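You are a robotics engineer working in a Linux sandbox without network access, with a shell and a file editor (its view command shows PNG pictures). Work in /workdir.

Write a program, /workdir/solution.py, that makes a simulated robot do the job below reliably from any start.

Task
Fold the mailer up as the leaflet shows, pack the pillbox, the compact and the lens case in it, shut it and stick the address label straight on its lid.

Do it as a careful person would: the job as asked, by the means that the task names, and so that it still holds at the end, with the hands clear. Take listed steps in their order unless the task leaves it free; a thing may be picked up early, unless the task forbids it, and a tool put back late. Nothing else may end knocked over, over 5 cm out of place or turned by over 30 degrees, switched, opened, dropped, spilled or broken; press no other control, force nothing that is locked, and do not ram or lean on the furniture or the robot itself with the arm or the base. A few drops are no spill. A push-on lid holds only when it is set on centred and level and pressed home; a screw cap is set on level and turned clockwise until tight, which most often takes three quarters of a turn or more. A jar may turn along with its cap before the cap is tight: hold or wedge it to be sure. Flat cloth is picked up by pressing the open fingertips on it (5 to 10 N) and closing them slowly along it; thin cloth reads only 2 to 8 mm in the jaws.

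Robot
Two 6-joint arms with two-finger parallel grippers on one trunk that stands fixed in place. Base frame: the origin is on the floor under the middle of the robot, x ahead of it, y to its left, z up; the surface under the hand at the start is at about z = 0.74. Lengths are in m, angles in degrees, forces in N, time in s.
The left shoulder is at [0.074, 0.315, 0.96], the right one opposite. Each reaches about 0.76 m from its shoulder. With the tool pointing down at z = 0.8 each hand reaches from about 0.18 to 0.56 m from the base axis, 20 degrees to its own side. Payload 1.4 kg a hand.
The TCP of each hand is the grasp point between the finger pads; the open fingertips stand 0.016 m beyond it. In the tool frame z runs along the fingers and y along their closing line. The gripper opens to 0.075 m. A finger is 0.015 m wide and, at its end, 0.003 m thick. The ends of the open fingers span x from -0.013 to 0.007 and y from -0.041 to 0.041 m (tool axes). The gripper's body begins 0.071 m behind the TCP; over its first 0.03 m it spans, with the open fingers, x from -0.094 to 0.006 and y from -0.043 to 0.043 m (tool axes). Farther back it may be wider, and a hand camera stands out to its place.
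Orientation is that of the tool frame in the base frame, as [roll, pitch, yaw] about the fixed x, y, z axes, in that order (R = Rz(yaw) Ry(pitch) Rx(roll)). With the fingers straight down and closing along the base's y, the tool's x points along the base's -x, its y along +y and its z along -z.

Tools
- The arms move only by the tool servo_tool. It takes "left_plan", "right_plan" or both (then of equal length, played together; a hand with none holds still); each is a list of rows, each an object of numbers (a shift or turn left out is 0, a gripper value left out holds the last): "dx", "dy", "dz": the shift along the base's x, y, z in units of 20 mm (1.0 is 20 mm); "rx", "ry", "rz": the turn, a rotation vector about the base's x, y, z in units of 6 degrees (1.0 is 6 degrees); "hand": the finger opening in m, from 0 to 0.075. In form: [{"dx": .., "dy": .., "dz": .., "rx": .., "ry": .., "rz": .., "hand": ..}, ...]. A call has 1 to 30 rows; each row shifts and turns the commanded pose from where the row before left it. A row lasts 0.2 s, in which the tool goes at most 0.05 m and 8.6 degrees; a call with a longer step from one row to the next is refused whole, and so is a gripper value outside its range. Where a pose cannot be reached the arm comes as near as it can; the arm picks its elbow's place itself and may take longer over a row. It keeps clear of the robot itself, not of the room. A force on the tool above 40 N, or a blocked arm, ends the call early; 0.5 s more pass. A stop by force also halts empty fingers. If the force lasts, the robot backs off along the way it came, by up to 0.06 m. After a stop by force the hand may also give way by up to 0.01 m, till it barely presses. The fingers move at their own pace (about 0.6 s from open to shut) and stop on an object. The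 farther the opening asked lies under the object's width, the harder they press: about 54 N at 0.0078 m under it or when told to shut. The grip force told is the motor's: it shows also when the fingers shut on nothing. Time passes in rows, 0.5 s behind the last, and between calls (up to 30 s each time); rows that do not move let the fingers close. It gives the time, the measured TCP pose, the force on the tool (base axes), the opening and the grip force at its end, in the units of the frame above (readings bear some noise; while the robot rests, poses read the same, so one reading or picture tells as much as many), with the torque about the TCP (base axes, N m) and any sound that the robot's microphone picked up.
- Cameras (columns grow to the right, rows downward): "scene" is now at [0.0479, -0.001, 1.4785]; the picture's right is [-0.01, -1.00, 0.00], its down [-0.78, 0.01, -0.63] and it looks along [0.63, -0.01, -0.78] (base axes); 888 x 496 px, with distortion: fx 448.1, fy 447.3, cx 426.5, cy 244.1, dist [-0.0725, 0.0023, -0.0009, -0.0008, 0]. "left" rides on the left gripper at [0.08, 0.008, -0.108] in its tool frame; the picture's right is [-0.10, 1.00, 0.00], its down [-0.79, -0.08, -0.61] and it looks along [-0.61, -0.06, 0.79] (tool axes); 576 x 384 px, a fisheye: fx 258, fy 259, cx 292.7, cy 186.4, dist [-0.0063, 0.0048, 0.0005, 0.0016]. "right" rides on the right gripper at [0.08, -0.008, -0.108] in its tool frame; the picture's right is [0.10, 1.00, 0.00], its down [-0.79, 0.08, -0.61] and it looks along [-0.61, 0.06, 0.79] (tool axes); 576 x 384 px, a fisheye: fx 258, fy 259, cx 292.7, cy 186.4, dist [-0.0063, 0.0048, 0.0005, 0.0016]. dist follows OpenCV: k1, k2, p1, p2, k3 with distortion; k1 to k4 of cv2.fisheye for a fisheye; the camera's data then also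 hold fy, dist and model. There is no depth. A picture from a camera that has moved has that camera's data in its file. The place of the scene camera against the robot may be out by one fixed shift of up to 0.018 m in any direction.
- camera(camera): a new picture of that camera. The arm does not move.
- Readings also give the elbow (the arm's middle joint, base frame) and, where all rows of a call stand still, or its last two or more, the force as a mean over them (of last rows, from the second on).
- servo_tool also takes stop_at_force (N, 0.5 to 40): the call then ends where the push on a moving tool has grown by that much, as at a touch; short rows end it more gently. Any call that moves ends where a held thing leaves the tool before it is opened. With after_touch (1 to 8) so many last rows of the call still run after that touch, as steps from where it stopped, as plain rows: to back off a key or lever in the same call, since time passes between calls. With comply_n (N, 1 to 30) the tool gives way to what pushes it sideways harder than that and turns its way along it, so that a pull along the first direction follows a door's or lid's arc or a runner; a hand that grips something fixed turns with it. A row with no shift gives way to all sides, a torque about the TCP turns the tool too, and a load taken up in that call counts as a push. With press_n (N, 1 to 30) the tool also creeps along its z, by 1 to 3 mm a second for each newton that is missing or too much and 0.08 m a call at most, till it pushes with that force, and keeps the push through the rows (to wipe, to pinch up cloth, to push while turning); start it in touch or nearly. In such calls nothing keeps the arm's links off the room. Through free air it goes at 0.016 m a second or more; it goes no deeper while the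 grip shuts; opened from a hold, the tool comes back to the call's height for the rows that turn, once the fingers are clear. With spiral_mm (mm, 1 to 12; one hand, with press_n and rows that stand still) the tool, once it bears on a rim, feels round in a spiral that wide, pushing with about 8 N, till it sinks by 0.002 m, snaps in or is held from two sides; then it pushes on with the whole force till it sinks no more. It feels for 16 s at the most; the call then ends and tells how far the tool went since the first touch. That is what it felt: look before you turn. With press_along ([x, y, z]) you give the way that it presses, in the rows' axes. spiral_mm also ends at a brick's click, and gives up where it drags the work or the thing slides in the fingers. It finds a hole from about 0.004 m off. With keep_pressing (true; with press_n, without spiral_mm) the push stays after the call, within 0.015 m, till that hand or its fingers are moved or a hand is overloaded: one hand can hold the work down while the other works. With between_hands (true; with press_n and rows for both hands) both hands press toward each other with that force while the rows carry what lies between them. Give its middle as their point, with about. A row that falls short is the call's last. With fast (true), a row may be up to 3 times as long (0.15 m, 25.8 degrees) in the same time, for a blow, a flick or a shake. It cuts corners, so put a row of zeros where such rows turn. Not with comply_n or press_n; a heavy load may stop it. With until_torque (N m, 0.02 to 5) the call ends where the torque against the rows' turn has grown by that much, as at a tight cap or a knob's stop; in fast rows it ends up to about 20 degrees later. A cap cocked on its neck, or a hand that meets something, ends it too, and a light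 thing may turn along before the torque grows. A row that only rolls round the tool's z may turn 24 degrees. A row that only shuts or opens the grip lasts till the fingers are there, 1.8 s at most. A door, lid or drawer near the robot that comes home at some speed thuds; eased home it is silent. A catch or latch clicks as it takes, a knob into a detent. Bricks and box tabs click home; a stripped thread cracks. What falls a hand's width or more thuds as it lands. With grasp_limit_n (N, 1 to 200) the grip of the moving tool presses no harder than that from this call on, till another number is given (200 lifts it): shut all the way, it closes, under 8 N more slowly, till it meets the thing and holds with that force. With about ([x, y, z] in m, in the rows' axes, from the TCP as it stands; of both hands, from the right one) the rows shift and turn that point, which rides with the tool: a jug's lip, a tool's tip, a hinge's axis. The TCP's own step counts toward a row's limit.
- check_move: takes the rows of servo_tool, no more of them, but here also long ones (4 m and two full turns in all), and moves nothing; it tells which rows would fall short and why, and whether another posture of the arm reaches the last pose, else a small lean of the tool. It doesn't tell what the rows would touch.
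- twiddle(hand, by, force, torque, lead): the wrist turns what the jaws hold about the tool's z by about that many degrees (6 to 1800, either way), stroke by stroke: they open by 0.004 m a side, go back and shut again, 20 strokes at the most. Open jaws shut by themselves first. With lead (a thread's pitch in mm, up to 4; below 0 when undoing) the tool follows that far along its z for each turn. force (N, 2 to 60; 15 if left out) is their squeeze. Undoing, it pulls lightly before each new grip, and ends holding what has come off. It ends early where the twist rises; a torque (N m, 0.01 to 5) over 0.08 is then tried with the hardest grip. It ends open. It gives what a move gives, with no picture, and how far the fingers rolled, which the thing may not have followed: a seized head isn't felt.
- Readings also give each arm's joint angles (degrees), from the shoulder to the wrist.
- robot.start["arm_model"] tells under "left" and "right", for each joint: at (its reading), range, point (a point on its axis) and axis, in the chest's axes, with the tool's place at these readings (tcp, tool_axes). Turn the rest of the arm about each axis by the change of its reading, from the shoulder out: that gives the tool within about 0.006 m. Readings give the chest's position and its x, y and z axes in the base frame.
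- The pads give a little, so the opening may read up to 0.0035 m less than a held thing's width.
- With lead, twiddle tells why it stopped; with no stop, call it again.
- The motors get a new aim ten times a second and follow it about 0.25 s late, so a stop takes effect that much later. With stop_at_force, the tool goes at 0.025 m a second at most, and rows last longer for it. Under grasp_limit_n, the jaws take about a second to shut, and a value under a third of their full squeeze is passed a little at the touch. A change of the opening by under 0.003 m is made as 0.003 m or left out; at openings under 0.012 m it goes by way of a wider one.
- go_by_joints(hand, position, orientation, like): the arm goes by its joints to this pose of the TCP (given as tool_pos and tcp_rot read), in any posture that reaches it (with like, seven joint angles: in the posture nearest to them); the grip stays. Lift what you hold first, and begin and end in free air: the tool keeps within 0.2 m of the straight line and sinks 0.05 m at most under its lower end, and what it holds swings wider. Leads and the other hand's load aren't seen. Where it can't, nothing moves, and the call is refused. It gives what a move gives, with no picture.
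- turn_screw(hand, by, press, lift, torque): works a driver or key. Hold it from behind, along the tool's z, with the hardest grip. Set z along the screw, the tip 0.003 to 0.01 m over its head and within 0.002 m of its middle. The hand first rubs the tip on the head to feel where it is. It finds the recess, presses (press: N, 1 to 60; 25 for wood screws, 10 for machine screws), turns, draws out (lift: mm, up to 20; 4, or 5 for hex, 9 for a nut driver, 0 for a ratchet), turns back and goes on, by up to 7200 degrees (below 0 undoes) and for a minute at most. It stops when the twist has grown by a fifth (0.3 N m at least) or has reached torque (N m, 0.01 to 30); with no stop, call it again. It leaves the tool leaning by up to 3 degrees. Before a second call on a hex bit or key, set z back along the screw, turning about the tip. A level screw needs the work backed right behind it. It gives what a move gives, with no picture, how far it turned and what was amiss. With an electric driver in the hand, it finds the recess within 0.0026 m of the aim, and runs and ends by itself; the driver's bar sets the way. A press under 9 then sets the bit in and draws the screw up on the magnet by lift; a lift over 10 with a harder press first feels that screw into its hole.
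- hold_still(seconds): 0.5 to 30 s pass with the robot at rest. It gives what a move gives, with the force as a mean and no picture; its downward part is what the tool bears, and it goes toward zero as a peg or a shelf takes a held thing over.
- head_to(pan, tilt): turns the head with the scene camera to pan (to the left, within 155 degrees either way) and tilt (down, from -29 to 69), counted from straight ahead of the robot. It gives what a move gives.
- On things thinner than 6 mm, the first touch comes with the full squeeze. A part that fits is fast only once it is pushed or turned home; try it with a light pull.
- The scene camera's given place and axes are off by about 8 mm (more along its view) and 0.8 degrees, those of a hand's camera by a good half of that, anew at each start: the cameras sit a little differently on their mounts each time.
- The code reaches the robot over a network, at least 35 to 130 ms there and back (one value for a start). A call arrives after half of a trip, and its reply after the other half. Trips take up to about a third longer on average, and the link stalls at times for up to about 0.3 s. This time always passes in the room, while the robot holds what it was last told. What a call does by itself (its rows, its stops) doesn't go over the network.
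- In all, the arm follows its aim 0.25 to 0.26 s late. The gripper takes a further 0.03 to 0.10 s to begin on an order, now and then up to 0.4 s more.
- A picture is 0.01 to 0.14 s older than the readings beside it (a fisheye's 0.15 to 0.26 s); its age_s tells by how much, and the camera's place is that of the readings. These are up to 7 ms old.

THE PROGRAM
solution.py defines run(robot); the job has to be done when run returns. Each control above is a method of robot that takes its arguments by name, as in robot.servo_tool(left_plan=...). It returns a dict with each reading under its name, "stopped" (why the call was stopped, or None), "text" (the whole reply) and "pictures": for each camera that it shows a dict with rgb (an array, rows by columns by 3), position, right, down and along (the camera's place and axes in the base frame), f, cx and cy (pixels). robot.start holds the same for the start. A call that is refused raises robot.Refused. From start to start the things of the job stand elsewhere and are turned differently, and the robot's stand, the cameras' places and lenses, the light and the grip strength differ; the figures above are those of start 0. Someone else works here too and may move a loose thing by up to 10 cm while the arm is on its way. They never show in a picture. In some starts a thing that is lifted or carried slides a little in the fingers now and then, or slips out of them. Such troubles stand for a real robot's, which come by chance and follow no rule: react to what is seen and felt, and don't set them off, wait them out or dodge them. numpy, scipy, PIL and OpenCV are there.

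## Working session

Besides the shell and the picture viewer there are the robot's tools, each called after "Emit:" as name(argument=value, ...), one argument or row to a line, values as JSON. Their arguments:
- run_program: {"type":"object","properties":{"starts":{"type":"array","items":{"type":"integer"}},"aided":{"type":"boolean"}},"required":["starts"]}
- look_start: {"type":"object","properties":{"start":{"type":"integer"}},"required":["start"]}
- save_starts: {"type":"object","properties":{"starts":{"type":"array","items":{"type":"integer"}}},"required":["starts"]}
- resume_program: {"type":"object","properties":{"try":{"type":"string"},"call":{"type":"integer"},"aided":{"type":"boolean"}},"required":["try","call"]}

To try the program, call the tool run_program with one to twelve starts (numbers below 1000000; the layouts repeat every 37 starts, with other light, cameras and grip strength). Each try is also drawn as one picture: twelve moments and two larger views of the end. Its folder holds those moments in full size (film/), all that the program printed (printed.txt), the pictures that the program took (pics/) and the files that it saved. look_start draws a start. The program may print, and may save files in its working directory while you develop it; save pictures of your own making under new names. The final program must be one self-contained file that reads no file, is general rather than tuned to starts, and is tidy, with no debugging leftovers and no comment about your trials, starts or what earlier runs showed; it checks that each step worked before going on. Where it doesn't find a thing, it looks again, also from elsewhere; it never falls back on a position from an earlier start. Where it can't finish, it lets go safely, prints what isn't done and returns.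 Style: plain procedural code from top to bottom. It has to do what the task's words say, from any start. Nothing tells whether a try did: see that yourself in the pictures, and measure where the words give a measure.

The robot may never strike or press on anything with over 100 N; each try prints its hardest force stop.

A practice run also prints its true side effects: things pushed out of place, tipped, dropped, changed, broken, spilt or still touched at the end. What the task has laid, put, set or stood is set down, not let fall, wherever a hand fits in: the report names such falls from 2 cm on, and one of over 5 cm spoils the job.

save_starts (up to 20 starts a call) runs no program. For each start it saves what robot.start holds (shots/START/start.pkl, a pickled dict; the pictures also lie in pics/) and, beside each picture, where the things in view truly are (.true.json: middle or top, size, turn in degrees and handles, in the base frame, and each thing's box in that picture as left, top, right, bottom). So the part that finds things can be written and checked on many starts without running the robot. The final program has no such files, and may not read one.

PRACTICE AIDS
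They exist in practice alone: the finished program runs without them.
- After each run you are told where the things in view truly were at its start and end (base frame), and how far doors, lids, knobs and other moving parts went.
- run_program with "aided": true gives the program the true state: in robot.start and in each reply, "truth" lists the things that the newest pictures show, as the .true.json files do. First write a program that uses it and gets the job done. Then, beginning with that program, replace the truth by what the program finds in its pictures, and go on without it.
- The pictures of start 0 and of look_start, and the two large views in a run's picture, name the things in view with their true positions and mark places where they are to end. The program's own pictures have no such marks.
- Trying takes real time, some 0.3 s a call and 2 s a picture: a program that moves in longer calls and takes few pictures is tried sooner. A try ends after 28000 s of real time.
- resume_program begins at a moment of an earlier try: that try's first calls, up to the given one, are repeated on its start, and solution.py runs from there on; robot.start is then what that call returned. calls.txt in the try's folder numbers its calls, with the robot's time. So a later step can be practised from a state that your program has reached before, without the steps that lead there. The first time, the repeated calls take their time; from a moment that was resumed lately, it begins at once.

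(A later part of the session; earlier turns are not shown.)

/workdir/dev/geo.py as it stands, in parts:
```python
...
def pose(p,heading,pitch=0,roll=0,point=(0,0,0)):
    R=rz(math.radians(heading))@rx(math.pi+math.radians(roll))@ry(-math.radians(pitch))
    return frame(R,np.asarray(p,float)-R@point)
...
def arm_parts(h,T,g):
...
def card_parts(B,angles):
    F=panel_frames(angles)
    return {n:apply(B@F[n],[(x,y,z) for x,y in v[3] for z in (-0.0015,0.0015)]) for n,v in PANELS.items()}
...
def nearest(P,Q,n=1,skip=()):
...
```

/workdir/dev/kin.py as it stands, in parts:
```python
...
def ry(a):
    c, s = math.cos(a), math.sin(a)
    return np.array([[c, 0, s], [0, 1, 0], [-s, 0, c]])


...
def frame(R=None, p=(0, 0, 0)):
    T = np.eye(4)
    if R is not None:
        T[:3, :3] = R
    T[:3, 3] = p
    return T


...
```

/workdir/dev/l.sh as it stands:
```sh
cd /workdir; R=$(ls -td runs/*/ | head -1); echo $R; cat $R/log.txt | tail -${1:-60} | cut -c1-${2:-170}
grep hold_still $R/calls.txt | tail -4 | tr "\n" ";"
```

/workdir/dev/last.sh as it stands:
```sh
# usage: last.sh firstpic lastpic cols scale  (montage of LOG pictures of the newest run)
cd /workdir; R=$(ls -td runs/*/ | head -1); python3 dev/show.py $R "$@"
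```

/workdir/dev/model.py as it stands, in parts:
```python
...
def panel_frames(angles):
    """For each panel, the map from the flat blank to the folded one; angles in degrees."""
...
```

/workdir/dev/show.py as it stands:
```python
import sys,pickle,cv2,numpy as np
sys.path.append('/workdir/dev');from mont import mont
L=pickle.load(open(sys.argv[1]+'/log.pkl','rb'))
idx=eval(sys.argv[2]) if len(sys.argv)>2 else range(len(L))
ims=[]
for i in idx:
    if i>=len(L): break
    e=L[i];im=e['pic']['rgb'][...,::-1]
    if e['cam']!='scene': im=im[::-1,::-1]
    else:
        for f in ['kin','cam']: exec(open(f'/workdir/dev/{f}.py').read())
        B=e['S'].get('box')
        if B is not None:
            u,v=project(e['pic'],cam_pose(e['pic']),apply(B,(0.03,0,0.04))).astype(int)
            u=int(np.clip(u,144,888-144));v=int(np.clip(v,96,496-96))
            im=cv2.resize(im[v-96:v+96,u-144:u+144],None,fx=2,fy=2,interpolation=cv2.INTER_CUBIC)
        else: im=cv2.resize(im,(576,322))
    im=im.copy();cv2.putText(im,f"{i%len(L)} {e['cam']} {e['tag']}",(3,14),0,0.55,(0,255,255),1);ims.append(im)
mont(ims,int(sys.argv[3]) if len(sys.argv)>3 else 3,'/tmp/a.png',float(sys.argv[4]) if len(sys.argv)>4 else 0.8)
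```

```bash
cd /workdir; sh dev/l.sh 70 130; sh dev/last.sh "range(0,25)" 6 0.45
```

```text
runs/029_start0/
171   pic 0 scene free | fw=45 ([0.417, 0.0, 0.742], -1.0, 0)
175 over right at [-65.6 -44.   31.5] off [-4.9 -3.6 -4.4] rot [-0.6  1.4 -0.2] bias [0. 0. 0. 0. 0. 0.] g 0.002
178 over right at [-39.7 -41.8  33. ] off [ 2.3 -1.5 -1.2] rot [-0.6 -1.   0.3] bias [ 0.1 -0.2 -0.1 -0.7  0.2 -0.2] g 0.002
179 over again right at [-39.8 -41.7  33.1] off [ 2.2 -1.4 -1.1] rot [-0.5 -0.9  0.4] bias [ 0.  -0.2 -0.1 -0.5 -0.5  0.1] g 0.002
179   pic 1 scene over | fw=107 bw=2 ([0.427, 0.0, 0.743], -1.0, 1)
180 held right at [-49.8 -41.9  33.2] off [ 2.2 -1.3 -1. ] rot [-0.5 -0.9  0.3] bias [-0.  -0.1 -0.1 -0.4 -1.1  0.4] g 0.002
180   pic 2 scene held | fw=107 bw=2 ([0.427, 0.0, 0.743], -1.0, 1)
184   pic 3 scene free | fw=59 ([0.409, 0.0, 0.742], 0.0, 0)
199   pic 4 scene later | fw=59 ([0.409, 0.0, 0.742], 0.0, 0)
203 over right at [-58.2 -44.6  30.8] off [-4.8 -5.3 -5. ] rot [-0.8  1.4 -0.6] bias [0. 0. 0. 0. 0. 0.] g 0.002
206 over right at [-35.  -42.   33.3] off [-0.3 -2.4 -0.9] rot [-0.9 -0.7  0.2] bias [ 0.2 -0.2 -0.3 -0.6 -0.  -0.3] g 0.002
206 over again right at [-34.2 -41.9  33.9] off [ 0.5 -2.2 -0.3] rot [-0.2  0.2 -0. ] bias [ 0.   0.1 -0.6 -0.5 -0.8 -0.2] g 0.002
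206   pic 5 scene over | fw=108 bw=2 rbe=1 ([0.424, -0.001, 0.744], -2.0, 2)
232 held right at [-47.4 -42.4  34.1] off [ 1.  -2.  -0.1] rot [0.  0.5 0. ] bias [ 0.2 -0.  -0.4 -0.9 -0.9  0. ] g 0.002
232   pic 6 scene held | fw=108 row=1 bw=2 rbe=1 ([0.424, -0.001, 0.744], -2.0, 2)
236   pic 7 scene free | fw=63 rbe=1 ([0.41, -0.002, 0.742], -1.0, 0)
251   pic 8 scene later | fw=63 rbe=1 ([0.41, -0.002, 0.742], -1.0, 0)
253   pic 9 scene  | fw=63 rbe=1 ([0.411, -0.001, 0.742], -1.0, 0)
268 push right at [-26.2 -46.   42.1] off [ 2.8 -0.1  1. ] rot [ 0.3 -1.   0.1] bias [0. 0. 0. 0. 0. 0.] g 0.0
269 push again right at [-25.2 -45.5  41.3] off [3.8 0.4 0.2] rot [ 0.2 -0.7  0. ] bias [ 0.1  0.2 -0.3  0.7 -0.1  0.2] g 0.0
270 push again right at [-25.3 -45.4  41.4] off [3.7 0.5 0.3] rot [ 0.2 -0.6  0.1] bias [ 0.2  0.1 -0.1  1.  -0.2  0.4] g 0.0
270   pic 10 scene push 130 | fw=132 ([0.411, -0.001, 0.741], -1.0, 0)
272   pic 11 scene free | fw=74 ([0.411, -0.001, 0.741], -1.0, 0)
276 push right at [-23.5 -47.7  41.2] off [ 5.5 -1.8  0.1] rot [-0.  -1.1 -0.1] bias [0. 0. 0. 0. 0. 0.] g 0.0
277 push right at [-21.1 -45.9  35.5] off [-3.6 -0.   6.1] rot [ 0.5  0.9 -0.1] bias [ 0.3 -0.   0.   0.4 -0.3  0.4] g 0.0
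278 push again right at [-20.  -45.7  33.2] off [-2.4  0.2  3.8] rot [ 0.4  0.9 -0.1] bias [ 0.4  0.7 -0.1 -0.4  0.3  0.2] g 0.0
279 push again right at [-19.4 -45.4  32. ] off [-1.9  0.5  2.6] rot [ 0.3  0.9 -0.1] bias [ 0.5  1.   0.1 -1.2  0.9  0. ] g 0.0
279   pic 12 scene push 150 | fw=143 rfe=-17 lfe=-17 ([0.411, -0.001, 0.741], -1.0, 0)
281   pic 13 scene free | rfe=-4 fw=82 lfe=-4 ([0.411, -0.001, 0.741], -1.0, 0)
284 push right at [-24.4 -47.3  42.9] off [ 8.  -1.4 -0.5] rot [-0.1 -1.6 -0.2] bias [0. 0. 0. 0. 0. 0.] g 0.0
286 push right at [-19.5 -46.   36.1] off [ 0.5 -0.1  3.4] rot [ 0.5 -0.1 -0.4] bias [ 0.3 -0.2  0.1  0.8 -0.5  0.4] g 0.0
287 push right at [-27.7 -37.7  26. ] off [-15.7   8.3   7.6] rot [2.4 3.6 0.9] bias [ 0.4  0.3 -0.2  0.9 -0.4  0.1] g 0.0
288 push again right at [-26.6 -38.1  24.7] off [-14.6   7.8   6.3] rot [2.1 3.7 1. ] bias [ 0.1  0.9 -0.2 -0.5  2.3 -0.6] g 0.0
289 push again right at [-25.8 -38.5  23.6] off [-13.8   7.4   5.2] rot [2.  3.4 1.3] bias [-0.1  1.2  0.  -2.3  5.  -1. ] g 0.0
289   pic 14 scene push 165 | fw=146 rfe=-25 lfe=-25 ([0.411, -0.002, 0.741], 0.0, 0)
292   pic 15 scene free | rfe=-8 fw=85 lfe=-8 ([0.411, -0.002, 0.741], 0.0, 0)
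295 push right at [-25.7 -45.5  48.4] off [13.4 -1.3  2. ] rot [ 0.3 -2.4 -0.2] bias [0. 0. 0. 0. 0. 0.] g 0.0
296 push right at [-23.4 -46.   37.5] off [ 1.9 -1.5  0. ] rot [-0.3 -0.5 -0.3] bias [ 0.5 -0.1  0.3  1.1 -0.5  0.7] g 0.0
297 push right at [-27.2 -39.4  27.9] off [-11.8   5.2   3.4] rot [1.7 2.5 0.4] bias [ 0.6 -0.   0.2  1.3 -0.9  0.7] g 0.0
298 push right at [-26.  -38.5  23.3] off [-15.5   6.2  14.5] rot [1.9 4.  0.4] bias [ 0.4  0.4 -0.2  0.7  1.   0.1] g 0.0
299 push again right at [-24.4 -38.9  20.9] off [-13.9   5.8  12.1] rot [1.8 4.  0.3] bias [ 0.2  1.5  0.1 -2.3  3.4 -0.8] g 0.0
300 push again right at [-21.3 -39.1  15.4] off [-10.8   5.6   6.6] rot [1.7 3.2 0.8] bias [ 0.1  1.5  0.7 -5.   5.  -1.6] g 0.0
300   pic 16 scene push 177 | rfe=-74 fw=160 lfe=-74 ([0.412, -0.002, 0.741], 0.0, 0)
303   pic 17 scene free | rfe=-35 fw=90 lfe=-35 ([0.412, -0.002, 0.741], 0.0, 0)
324   pic 18 scene later | rfe=-35 fw=90 lfe=-35 ([0.412, -0.002, 0.741], 0.0, 0)
119 199.3 s hold_still;126 232.4 s hold_still;130 251.4 s hold_still;173 323.5 s hold_still;
```

```bash
cd /workdir; cat > dev/t15.py <<'E'
exec(open('/workdir/dev/geo.py').read())
def about(p,R): return frame(R,np.asarray(p,float)-R@p)
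def floor_at(th): return about((0.0565,0,0),ry(np.radians(th)))
G=pose((-0.093,-0.04,0),270,38,90)
for bx in (0.36,0.38,0.40):
    B=frame(None,(bx,0,0.7415));print('box',bx)
    for th,al in ((0,66),(0,142),(76,10),(100,-10),(120,-25),(142,-50),(142,-40),(142,-30)):
        T=B@floor_at(th)@panel_frames({'front':al})['front']@G
        P,q,m=arm_parts('right',T,0.003)
        C=card_parts(B@floor_at(th),{'front':al,'back':th})
        s='  %d %d margin %.0f'%(th,al,np.degrees(m))
        if bx==0.38:
            s+=str(nearest({k:v for k,v in P.items() if k[:2] not in ('f+','f-')},C))+' minx %.3f'%min(v[:,0].min() for k,v in P.items() if k not in ('upper','fore'))
            if th>=76:
              for X,Y,hd,pi in ((0.19,0.11,90,45),(0.2,0.065,90,45)):
                Ph,_,mh=arm_parts('left',B@pose((X,Y,0.0015),hd,pi,0),0.0)
                s+=' | hold %.0f '%np.degrees(mh)+str(nearest(Ph,C,skip=('lid','left wing','tuck'))+nearest(Ph,P))
        print(s)
E
python3 dev/t15.py
```

```text
box 0.36
  0 66 margin 20
  0 142 margin 8
  76 10 margin 56
  100 -10 margin 44
  120 -25 margin 32
  142 -50 margin 36
  142 -40 margin 4
  142 -30 margin -64
box 0.38
  0 66 margin 24[(40.6, 'rail', 'front')] minx 0.152
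  0 142 margin 1[(22.5, 'cam', 'right inner')] minx 0.346
  76 10 margin 54[(40.6, 'rail', 'front')] minx 0.319 | hold 28 [(66.9, 'f-1', 'left back ear'), (181.8, 'rail', 'f-0')] | hold 18 [(69.8, 'f-1', 'back'), (156.7, 'rail', 'f-0')]
  100 -10 margin 41[(40.6, 'rail', 'front')] minx 0.387 | hold 28 [(64.3, 'rail', 'left front ear'), (156.6, 'rail', 'f-0')] | hold 18 [(69.8, 'f-1', 'back'), (122.7, 'rail', 'f-0')]
  120 -25 margin 27[(40.6, 'rail', 'front')] minx 0.450 | hold 28 [(23.1, 'rail', 'left front ear'), (144.4, 'rail', 'f-0')] | hold 18 [(32.7, 'rail', 'front'), (102.7, 'rail', 'f-0')]
  142 -50 margin 28[(40.6, 'rail', 'front')] minx 0.469 | hold 28 [(0.0, 'rail', 'left front ear'), (138.7, 'f-3', 'f-0')] | hold 18 [(0.0, 'rail', 'left front ear'), (95.6, 'f-3', 'f-0')]
  142 -40 margin -31[(40.6, 'rail', 'front')] minx 0.500 | hold 28 [(0.0, 'rail', 'left front ear'), (138.4, 'f-3', 'f-0')] | hold 18 [(0.0, 'rail', 'front'), (94.4, 'f-3', 'f-0')]
  142 -30 margin -92[(40.6, 'rail', 'front')] minx 0.509 | hold 28 [(0.0, 'f-3', 'left front ear'), (138.4, 'f-3', 'f+0')] | hold 18 [(0.0, 'rail', 'front'), (94.1, 'f-3', 'f-0')]
box 0.4
  0 66 margin 27
  0 142 margin -8
  76 10 margin 52
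  100 -10 margin 38
  120 -25 margin 20
  142 -50 margin 12
  142 -40 margin -58
  142 -30 margin -121
```

```bash
cd /workdir && ls dev && cat dev/b.sh && wc -l dev/*.py && cat dev/kin.py dev/cam.py dev/model.py
```

```text
b.sh
cam.py
dbg.py
exp1.py
exp10.py
exp11.py
exp12.py
exp13.py
exp14.py
exp15.py
exp16.py
exp2.py
exp3.py
exp4.py
exp5.py
exp6.py
exp7.py
exp8.py
exp9.py
fake.py
flat.py
geo.py
kin.py
l.sh
last.sh
lay.pkl
lib.py
model.py
mont.py
motion.py
motion0.py
show.py
t1.py
t10.py
t11.py
t12.py
t13.py
t14.py
t15.py
t2.py
t3.py
t4.py
t5.py
t6.py
t7.py
t8.py
t9.py
tips.py
cd /workdir; cat dev/kin.py dev/cam.py dev/model.py dev/tips.py dev/motion.py dev/flat.py dev/dbg.py "$@" > solution.py; python3 -m py_compile solution.py
   53 dev/cam.py
   34 dev/dbg.py
   40 dev/exp1.py
   24 dev/exp10.py
   34 dev/exp11.py
   42 dev/exp12.py
   25 dev/exp13.py
   56 dev/exp14.py
   57 dev/exp15.py
   26 dev/exp16.py
   27 dev/exp2.py
   19 dev/exp3.py
   25 dev/exp4.py
   50 dev/exp5.py
   26 dev/exp6.py
   26 dev/exp7.py
   31 dev/exp8.py
   28 dev/exp9.py
    6 dev/fake.py
   75 dev/flat.py
   73 dev/geo.py
  122 dev/kin.py
   78 dev/lib.py
   78 dev/model.py
   15 dev/mont.py
  176 dev/motion.py
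   25 dev/motion0.py
   19 dev/show.py
   30 dev/t1.py
   26 dev/t10.py
   17 dev/t11.py
   22 dev/t12.py
   14 dev/t13.py
   15 dev/t14.py
   18 dev/t15.py
   58 dev/t2.py
   16 dev/t3.py
   17 dev/t4.py
   35 dev/t5.py
   17 dev/t6.py
   14 dev/t7.py
    4 dev/t8.py
    8 dev/t9.py
   27 dev/tips.py
 1628 total
import math
import numpy as np
import cv2
from scipy.spatial.transform import Rotation as Rot

TABLE = 0.74
SIDE = {'left': 1.0, 'right': -1.0}
Q_LOW = np.radians([-148, -88, 2, -88, -88, -118])
Q_HIGH = np.radians([148, 118, 175, 88, 88, 118])


def rx(a):
    c, s = math.cos(a), math.sin(a)
    return np.array([[1, 0, 0], [0, c, -s], [0, s, c]])


def ry(a):
    c, s = math.cos(a), math.sin(a)
    return np.array([[c, 0, s], [0, 1, 0], [-s, 0, c]])


def rz(a):
    c, s = math.cos(a), math.sin(a)
    return np.array([[c, -s, 0], [s, c, 0], [0, 0, 1]])


def frame(R=None, p=(0, 0, 0)):
    T = np.eye(4)
    if R is not None:
        T[:3, :3] = R
    T[:3, 3] = p
    return T


def inv(T):
    return frame(T[:3, :3].T, -T[:3, :3].T @ T[:3, 3])


def apply(T, pts):
    return np.asarray(pts, float) @ T[:3, :3].T + T[:3, 3]


def rotvec(R):
    return cv2.Rodrigues(np.ascontiguousarray(R))[0].ravel()


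def rotmat(v):
    return cv2.Rodrigues(np.asarray(v, float).reshape(3, 1))[0]


def unit(v):
    v = np.asarray(v, float)
    return v / np.linalg.norm(v)


def links(hand, q):
    """Frames of the six joints and of the TCP."""
    out = []
    T = frame(None, (0.06, 0.3 * SIDE[hand], 0.96))
    steps = ((rz, (0, 0, 0)), (ry, (0.02, 0, 0)), (ry, (0, 0, 0.264)), (ry, (-0.06, 0, 0.245)),
             (rx, (0, 0, 0.074)), (rz, (0, 0, 0)))
    for (turn, shift), a in zip(steps, q):
        T = T @ frame(turn(a), shift)
        out.append(T)
    out.append(T @ frame(None, (0.044, 0, 0.1663)))
    return out


def fk(hand, q):
    return links(hand, q)[-1]


def ik(hand, T):
    """Joint angles for a TCP pose, and the margin (rad) to the nearest limit; below 0 if out of reach."""
    R = T[:3, :3]
    w = T[:3, 3] - R @ (0.044, 0, 0.1663) - (0.06, 0.3 * SIDE[hand], 0.96)
    q1 = math.atan2(w[1], w[0])
    M = rz(-q1) @ R
    q5 = math.asin(max(-1.0, min(1.0, -M[1, 2])))
    pitch = math.atan2(M[0, 2], M[2, 2])
    if pitch < -0.5:
        pitch += 2 * math.pi
    q6 = math.atan2(M[1, 0], M[1, 1])
    r = math.hypot(w[0], w[1]) - 0.02 - 0.074 * math.sin(pitch)
    z = w[2] - 0.074 * math.cos(pitch)
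    a, b, bend = 0.264, math.hypot(0.06, 0.245), math.atan2(0.06, 0.245)
    c = (r * r + z * z - a * a - b * b) / (2 * a * b)
    e = math.acos(max(-1.0, min(1.0, c)))
    q2 = math.atan2(r, z) - math.atan2(b * math.sin(e), a + b * math.cos(e))
    q3 = e + bend
    q = np.array([q1, q2, q3, pitch - q2 - q3, q5, q6])
    margin = min(np.min(q - Q_LOW), np.min(Q_HIGH - q), e - 0.2 if c < 1 else -0.2 - 3 * (c - 1))
    return q, margin


def read_pose(reply, hand):
    R = Rot.from_euler('xyz', reply[hand + '_tcp_rot'], degrees=True).as_matrix()
    return frame(R, reply[hand + '_tool_pos'])


def read_joints(reply, hand):
    a = reply[hand + '_joint angles']
    s = -SIDE[hand]
    return np.radians([s * a[0], a[1], a[3], a[4], s * (a[5] - 90), s * a[6]])


def blend(A, B, s):
    R = rotmat(rotvec(B[:3, :3] @ A[:3, :3].T) * s) @ A[:3, :3]
    return frame(R, A[:3, 3] + s * (B[:3, 3] - A[:3, 3]))


def row_between(A, B):
    d = (B[:3, 3] - A[:3, 3]) / 0.02
    w = np.degrees(rotvec(B[:3, :3] @ A[:3, :3].T)) / 6
    return dict(zip(('dx', 'dy', 'dz', 'rx', 'ry', 'rz'), map(float, np.r_[d, w])))


def tool(p, z, x):
    """TCP pose with its z along z and its x as near to x as can be."""
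    z = unit(z)
    x = unit(np.asarray(x, float) - z * np.dot(x, z))
    return frame(np.c_[x, np.cross(z, x), z], p)


def cam_pose(pic):
    R = np.array([pic['right'], pic['down'], pic['along']], float).T
    u, _, vt = np.linalg.svd(R)
    return frame(u @ vt, pic['position'])


def lens(pic, P):
    """Pixels of points that are given in the camera's axes."""
    P = np.asarray(P, float)
    k = pic['dist']
    if pic['model'] == 'fisheye':
        r = np.hypot(P[..., 0], P[..., 1]) + 1e-9
        t = np.arctan2(r, P[..., 2])
        t2 = t * t
        d = t * (1 + t2 * (k[0] + t2 * (k[1] + t2 * (k[2] + t2 * k[3])))) / r
        x, y = P[..., 0] * d, P[..., 1] * d
    else:
        z = np.maximum(P[..., 2], 1e-3)
        a, b = P[..., 0] / z, P[..., 1] / z
        r2 = np.minimum(a * a + b * b, 3.0)
        d = 1 + r2 * (k[0] + r2 * (k[1] + r2 * k[4]))
        x = a * d + 2 * k[2] * a * b + k[3] * (r2 + 2 * a * a)
        y = b * d + k[2] * (r2 + 2 * b * b) + 2 * k[3] * a * b
    return np.stack([pic['f'] * x + pic['cx'], pic['fy'] * y + pic['cy']], -1)


def project(pic, C, pts):
    return lens(pic, apply(inv(C), pts))


def rays(pic, uv):
    """Unit directions, in the camera's axes, of pixels."""
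    K = np.array([[pic['f'], 0, pic['cx']], [0, pic['fy'], pic['cy']], [0, 0, 1]])
    uv = np.asarray(uv, float).reshape(-1, 1, 2)
    D = np.asarray(pic['dist'], float)
    if pic['model'] == 'fisheye':
        xy = cv2.fisheye.undistortPoints(uv, K, D)
    else:
        xy = cv2.undistortPoints(uv, K, D)
    d = np.c_[xy.reshape(-1, 2), np.ones(len(xy))]
    return d / np.linalg.norm(d, axis=1, keepdims=True)


def on_plane(pic, C, uv, z):
    d = rays(pic, uv) @ C[:3, :3].T
    return C[:3, 3] + d * ((z - C[2, 3]) / d[:, 2:])


def sample(img, uv):
    uv = np.asarray(uv, np.float32)
    return cv2.remap(img, uv[..., 0], uv[..., 1], cv2.INTER_LINEAR, borderMode=cv2.BORDER_CONSTANT)


# The mailer's own axes: origin in the middle of its floor, x toward the lid, y to the left, z up.
CARD = 0.003


def mirrored(half):
    return half + [(x, -y) for x, y in half[::-1] if y]


def make_panels():
    """Name -> (parent, point on the crease, direction from the crease into the panel, outline)."""
    notch = [(-0.1195 + 0.011 * math.sin(a), 0.011 * math.cos(a)) for a in np.radians([0, 30, 60, 90])]
    notch[-1] = (notch[-1][0], 0)
    corner = [(0.268 + 0.02 * math.sin(a), 0.054 + 0.02 * math.cos(a)) for a in np.radians([0, 30, 60, 90])]
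    P = {'floor': (None, (0, 0), (1, 0), mirrored([(-0.0565, 0.088), (0.0565, 0.088)])),
         'front': ('floor', (-0.0565, 0), (-1, 0), mirrored([(-0.0565, 0.085), (-0.1195, 0.085)] + notch)),
         'back': ('floor', (0.0565, 0), (1, 0), mirrored([(0.0565, 0.085), (0.1195, 0.085)])),
         'lid': ('back', (0.1195, 0), (1, 0), mirrored([(0.1195, 0.077), (0.229, 0.077)])),
         'tuck': ('lid', (0.229, 0), (1, 0), mirrored([(0.229, 0.074)] + corner))}
    ear = [(0.060, 0.085), (0.060, 0.136), (0.063, 0.140), (0.1035, 0.140), (0.116, 0.113), (0.1175, 0.085)]
    wing = [(0.122, 0.077), (0.128, 0.097), (0.143, 0.1145), (0.171, 0.133), (0.205, 0.133), (0.223, 0.077)]
    for name, s in SIDE.items():
        def put(part, parent, y, outline):
            P[name + ' ' + part] = (parent, (0, s * y), (0, s), [(a, s * b) for a, b in outline])
        put('front ear', 'front', 0.085, [(-x, y) for x, y in ear])
        put('back ear', 'back', 0.085, ear)
        put('wing', 'lid', 0.077, wing)
        put('outer', 'floor', 0.088, [(-0.058, 0.088), (-0.058, 0.1513), (0.058, 0.1513), (0.058, 0.088)])
        put('top', name + ' outer', 0.1513, [(-0.054, 0.1513), (-0.054, 0.158), (0.054, 0.158), (0.054, 0.1513)])
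        put('inner', name + ' top', 0.158, [(-0.054, 0.158), (-0.052, 0.2215), (0.052, 0.2215), (0.054, 0.158)])
    return P


PANELS = make_panels()


def panel_frames(angles):
    """For each panel, the map from the flat blank to the folded one; angles in degrees."""
    F = {}
    for name, (parent, point, out, _) in PANELS.items():
        if parent is None:
            F[name] = np.eye(4)
            continue
        R = rotmat(np.array([out[1], -out[0], 0.0]) * math.radians(angles.get(name, 0.0)))
        p = np.array([point[0], point[1], 0.0])
        F[name] = F[parent] @ frame(R, p - R @ p)
    return F


def inside(outline, xy):
    """Which of the points lie in the polygon."""
    a = np.asarray(outline)
    b = np.roll(a, -1, 0)
    x, y = xy[..., 0, None], xy[..., 1, None]
    cross = (a[:, 1] > y) != (b[:, 1] > y)
    at = a[:, 0] + (y - a[:, 1]) * (b[:, 0] - a[:, 0]) / (b[:, 1] - a[:, 1] + 1e-12)
    return (cross & (x < at)).sum(-1) % 2 == 1


def make_rim(step=0.004):
    """Points along the blank's cut edges: panel, place and outward normal."""
    names, pts, normals = [], [], []
    for name, (_, _, _, outline) in PANELS.items():
        a = np.array(outline)
        for p, q in zip(a, np.roll(a, -1, 0)):
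            n = max(1, int(round(np.linalg.norm(q - p) / step)))
            out = unit([q[1] - p[1], p[0] - q[0]])
            if inside(a, (p + q) / 2 + out * 0.0005):
                out = -out
            for t in (np.arange(n) + 0.5) / n:
                x = p + t * (q - p)
                if not any(inside(v[3], x + out * 0.0005) for v in PANELS.values()):
                    names.append(name), pts.append([*x, 0]), normals.append([*out, 0])
    return np.array(names), np.array(pts), np.array(normals)


RIM_PANEL, RIM, RIM_OUT = make_rim()
```

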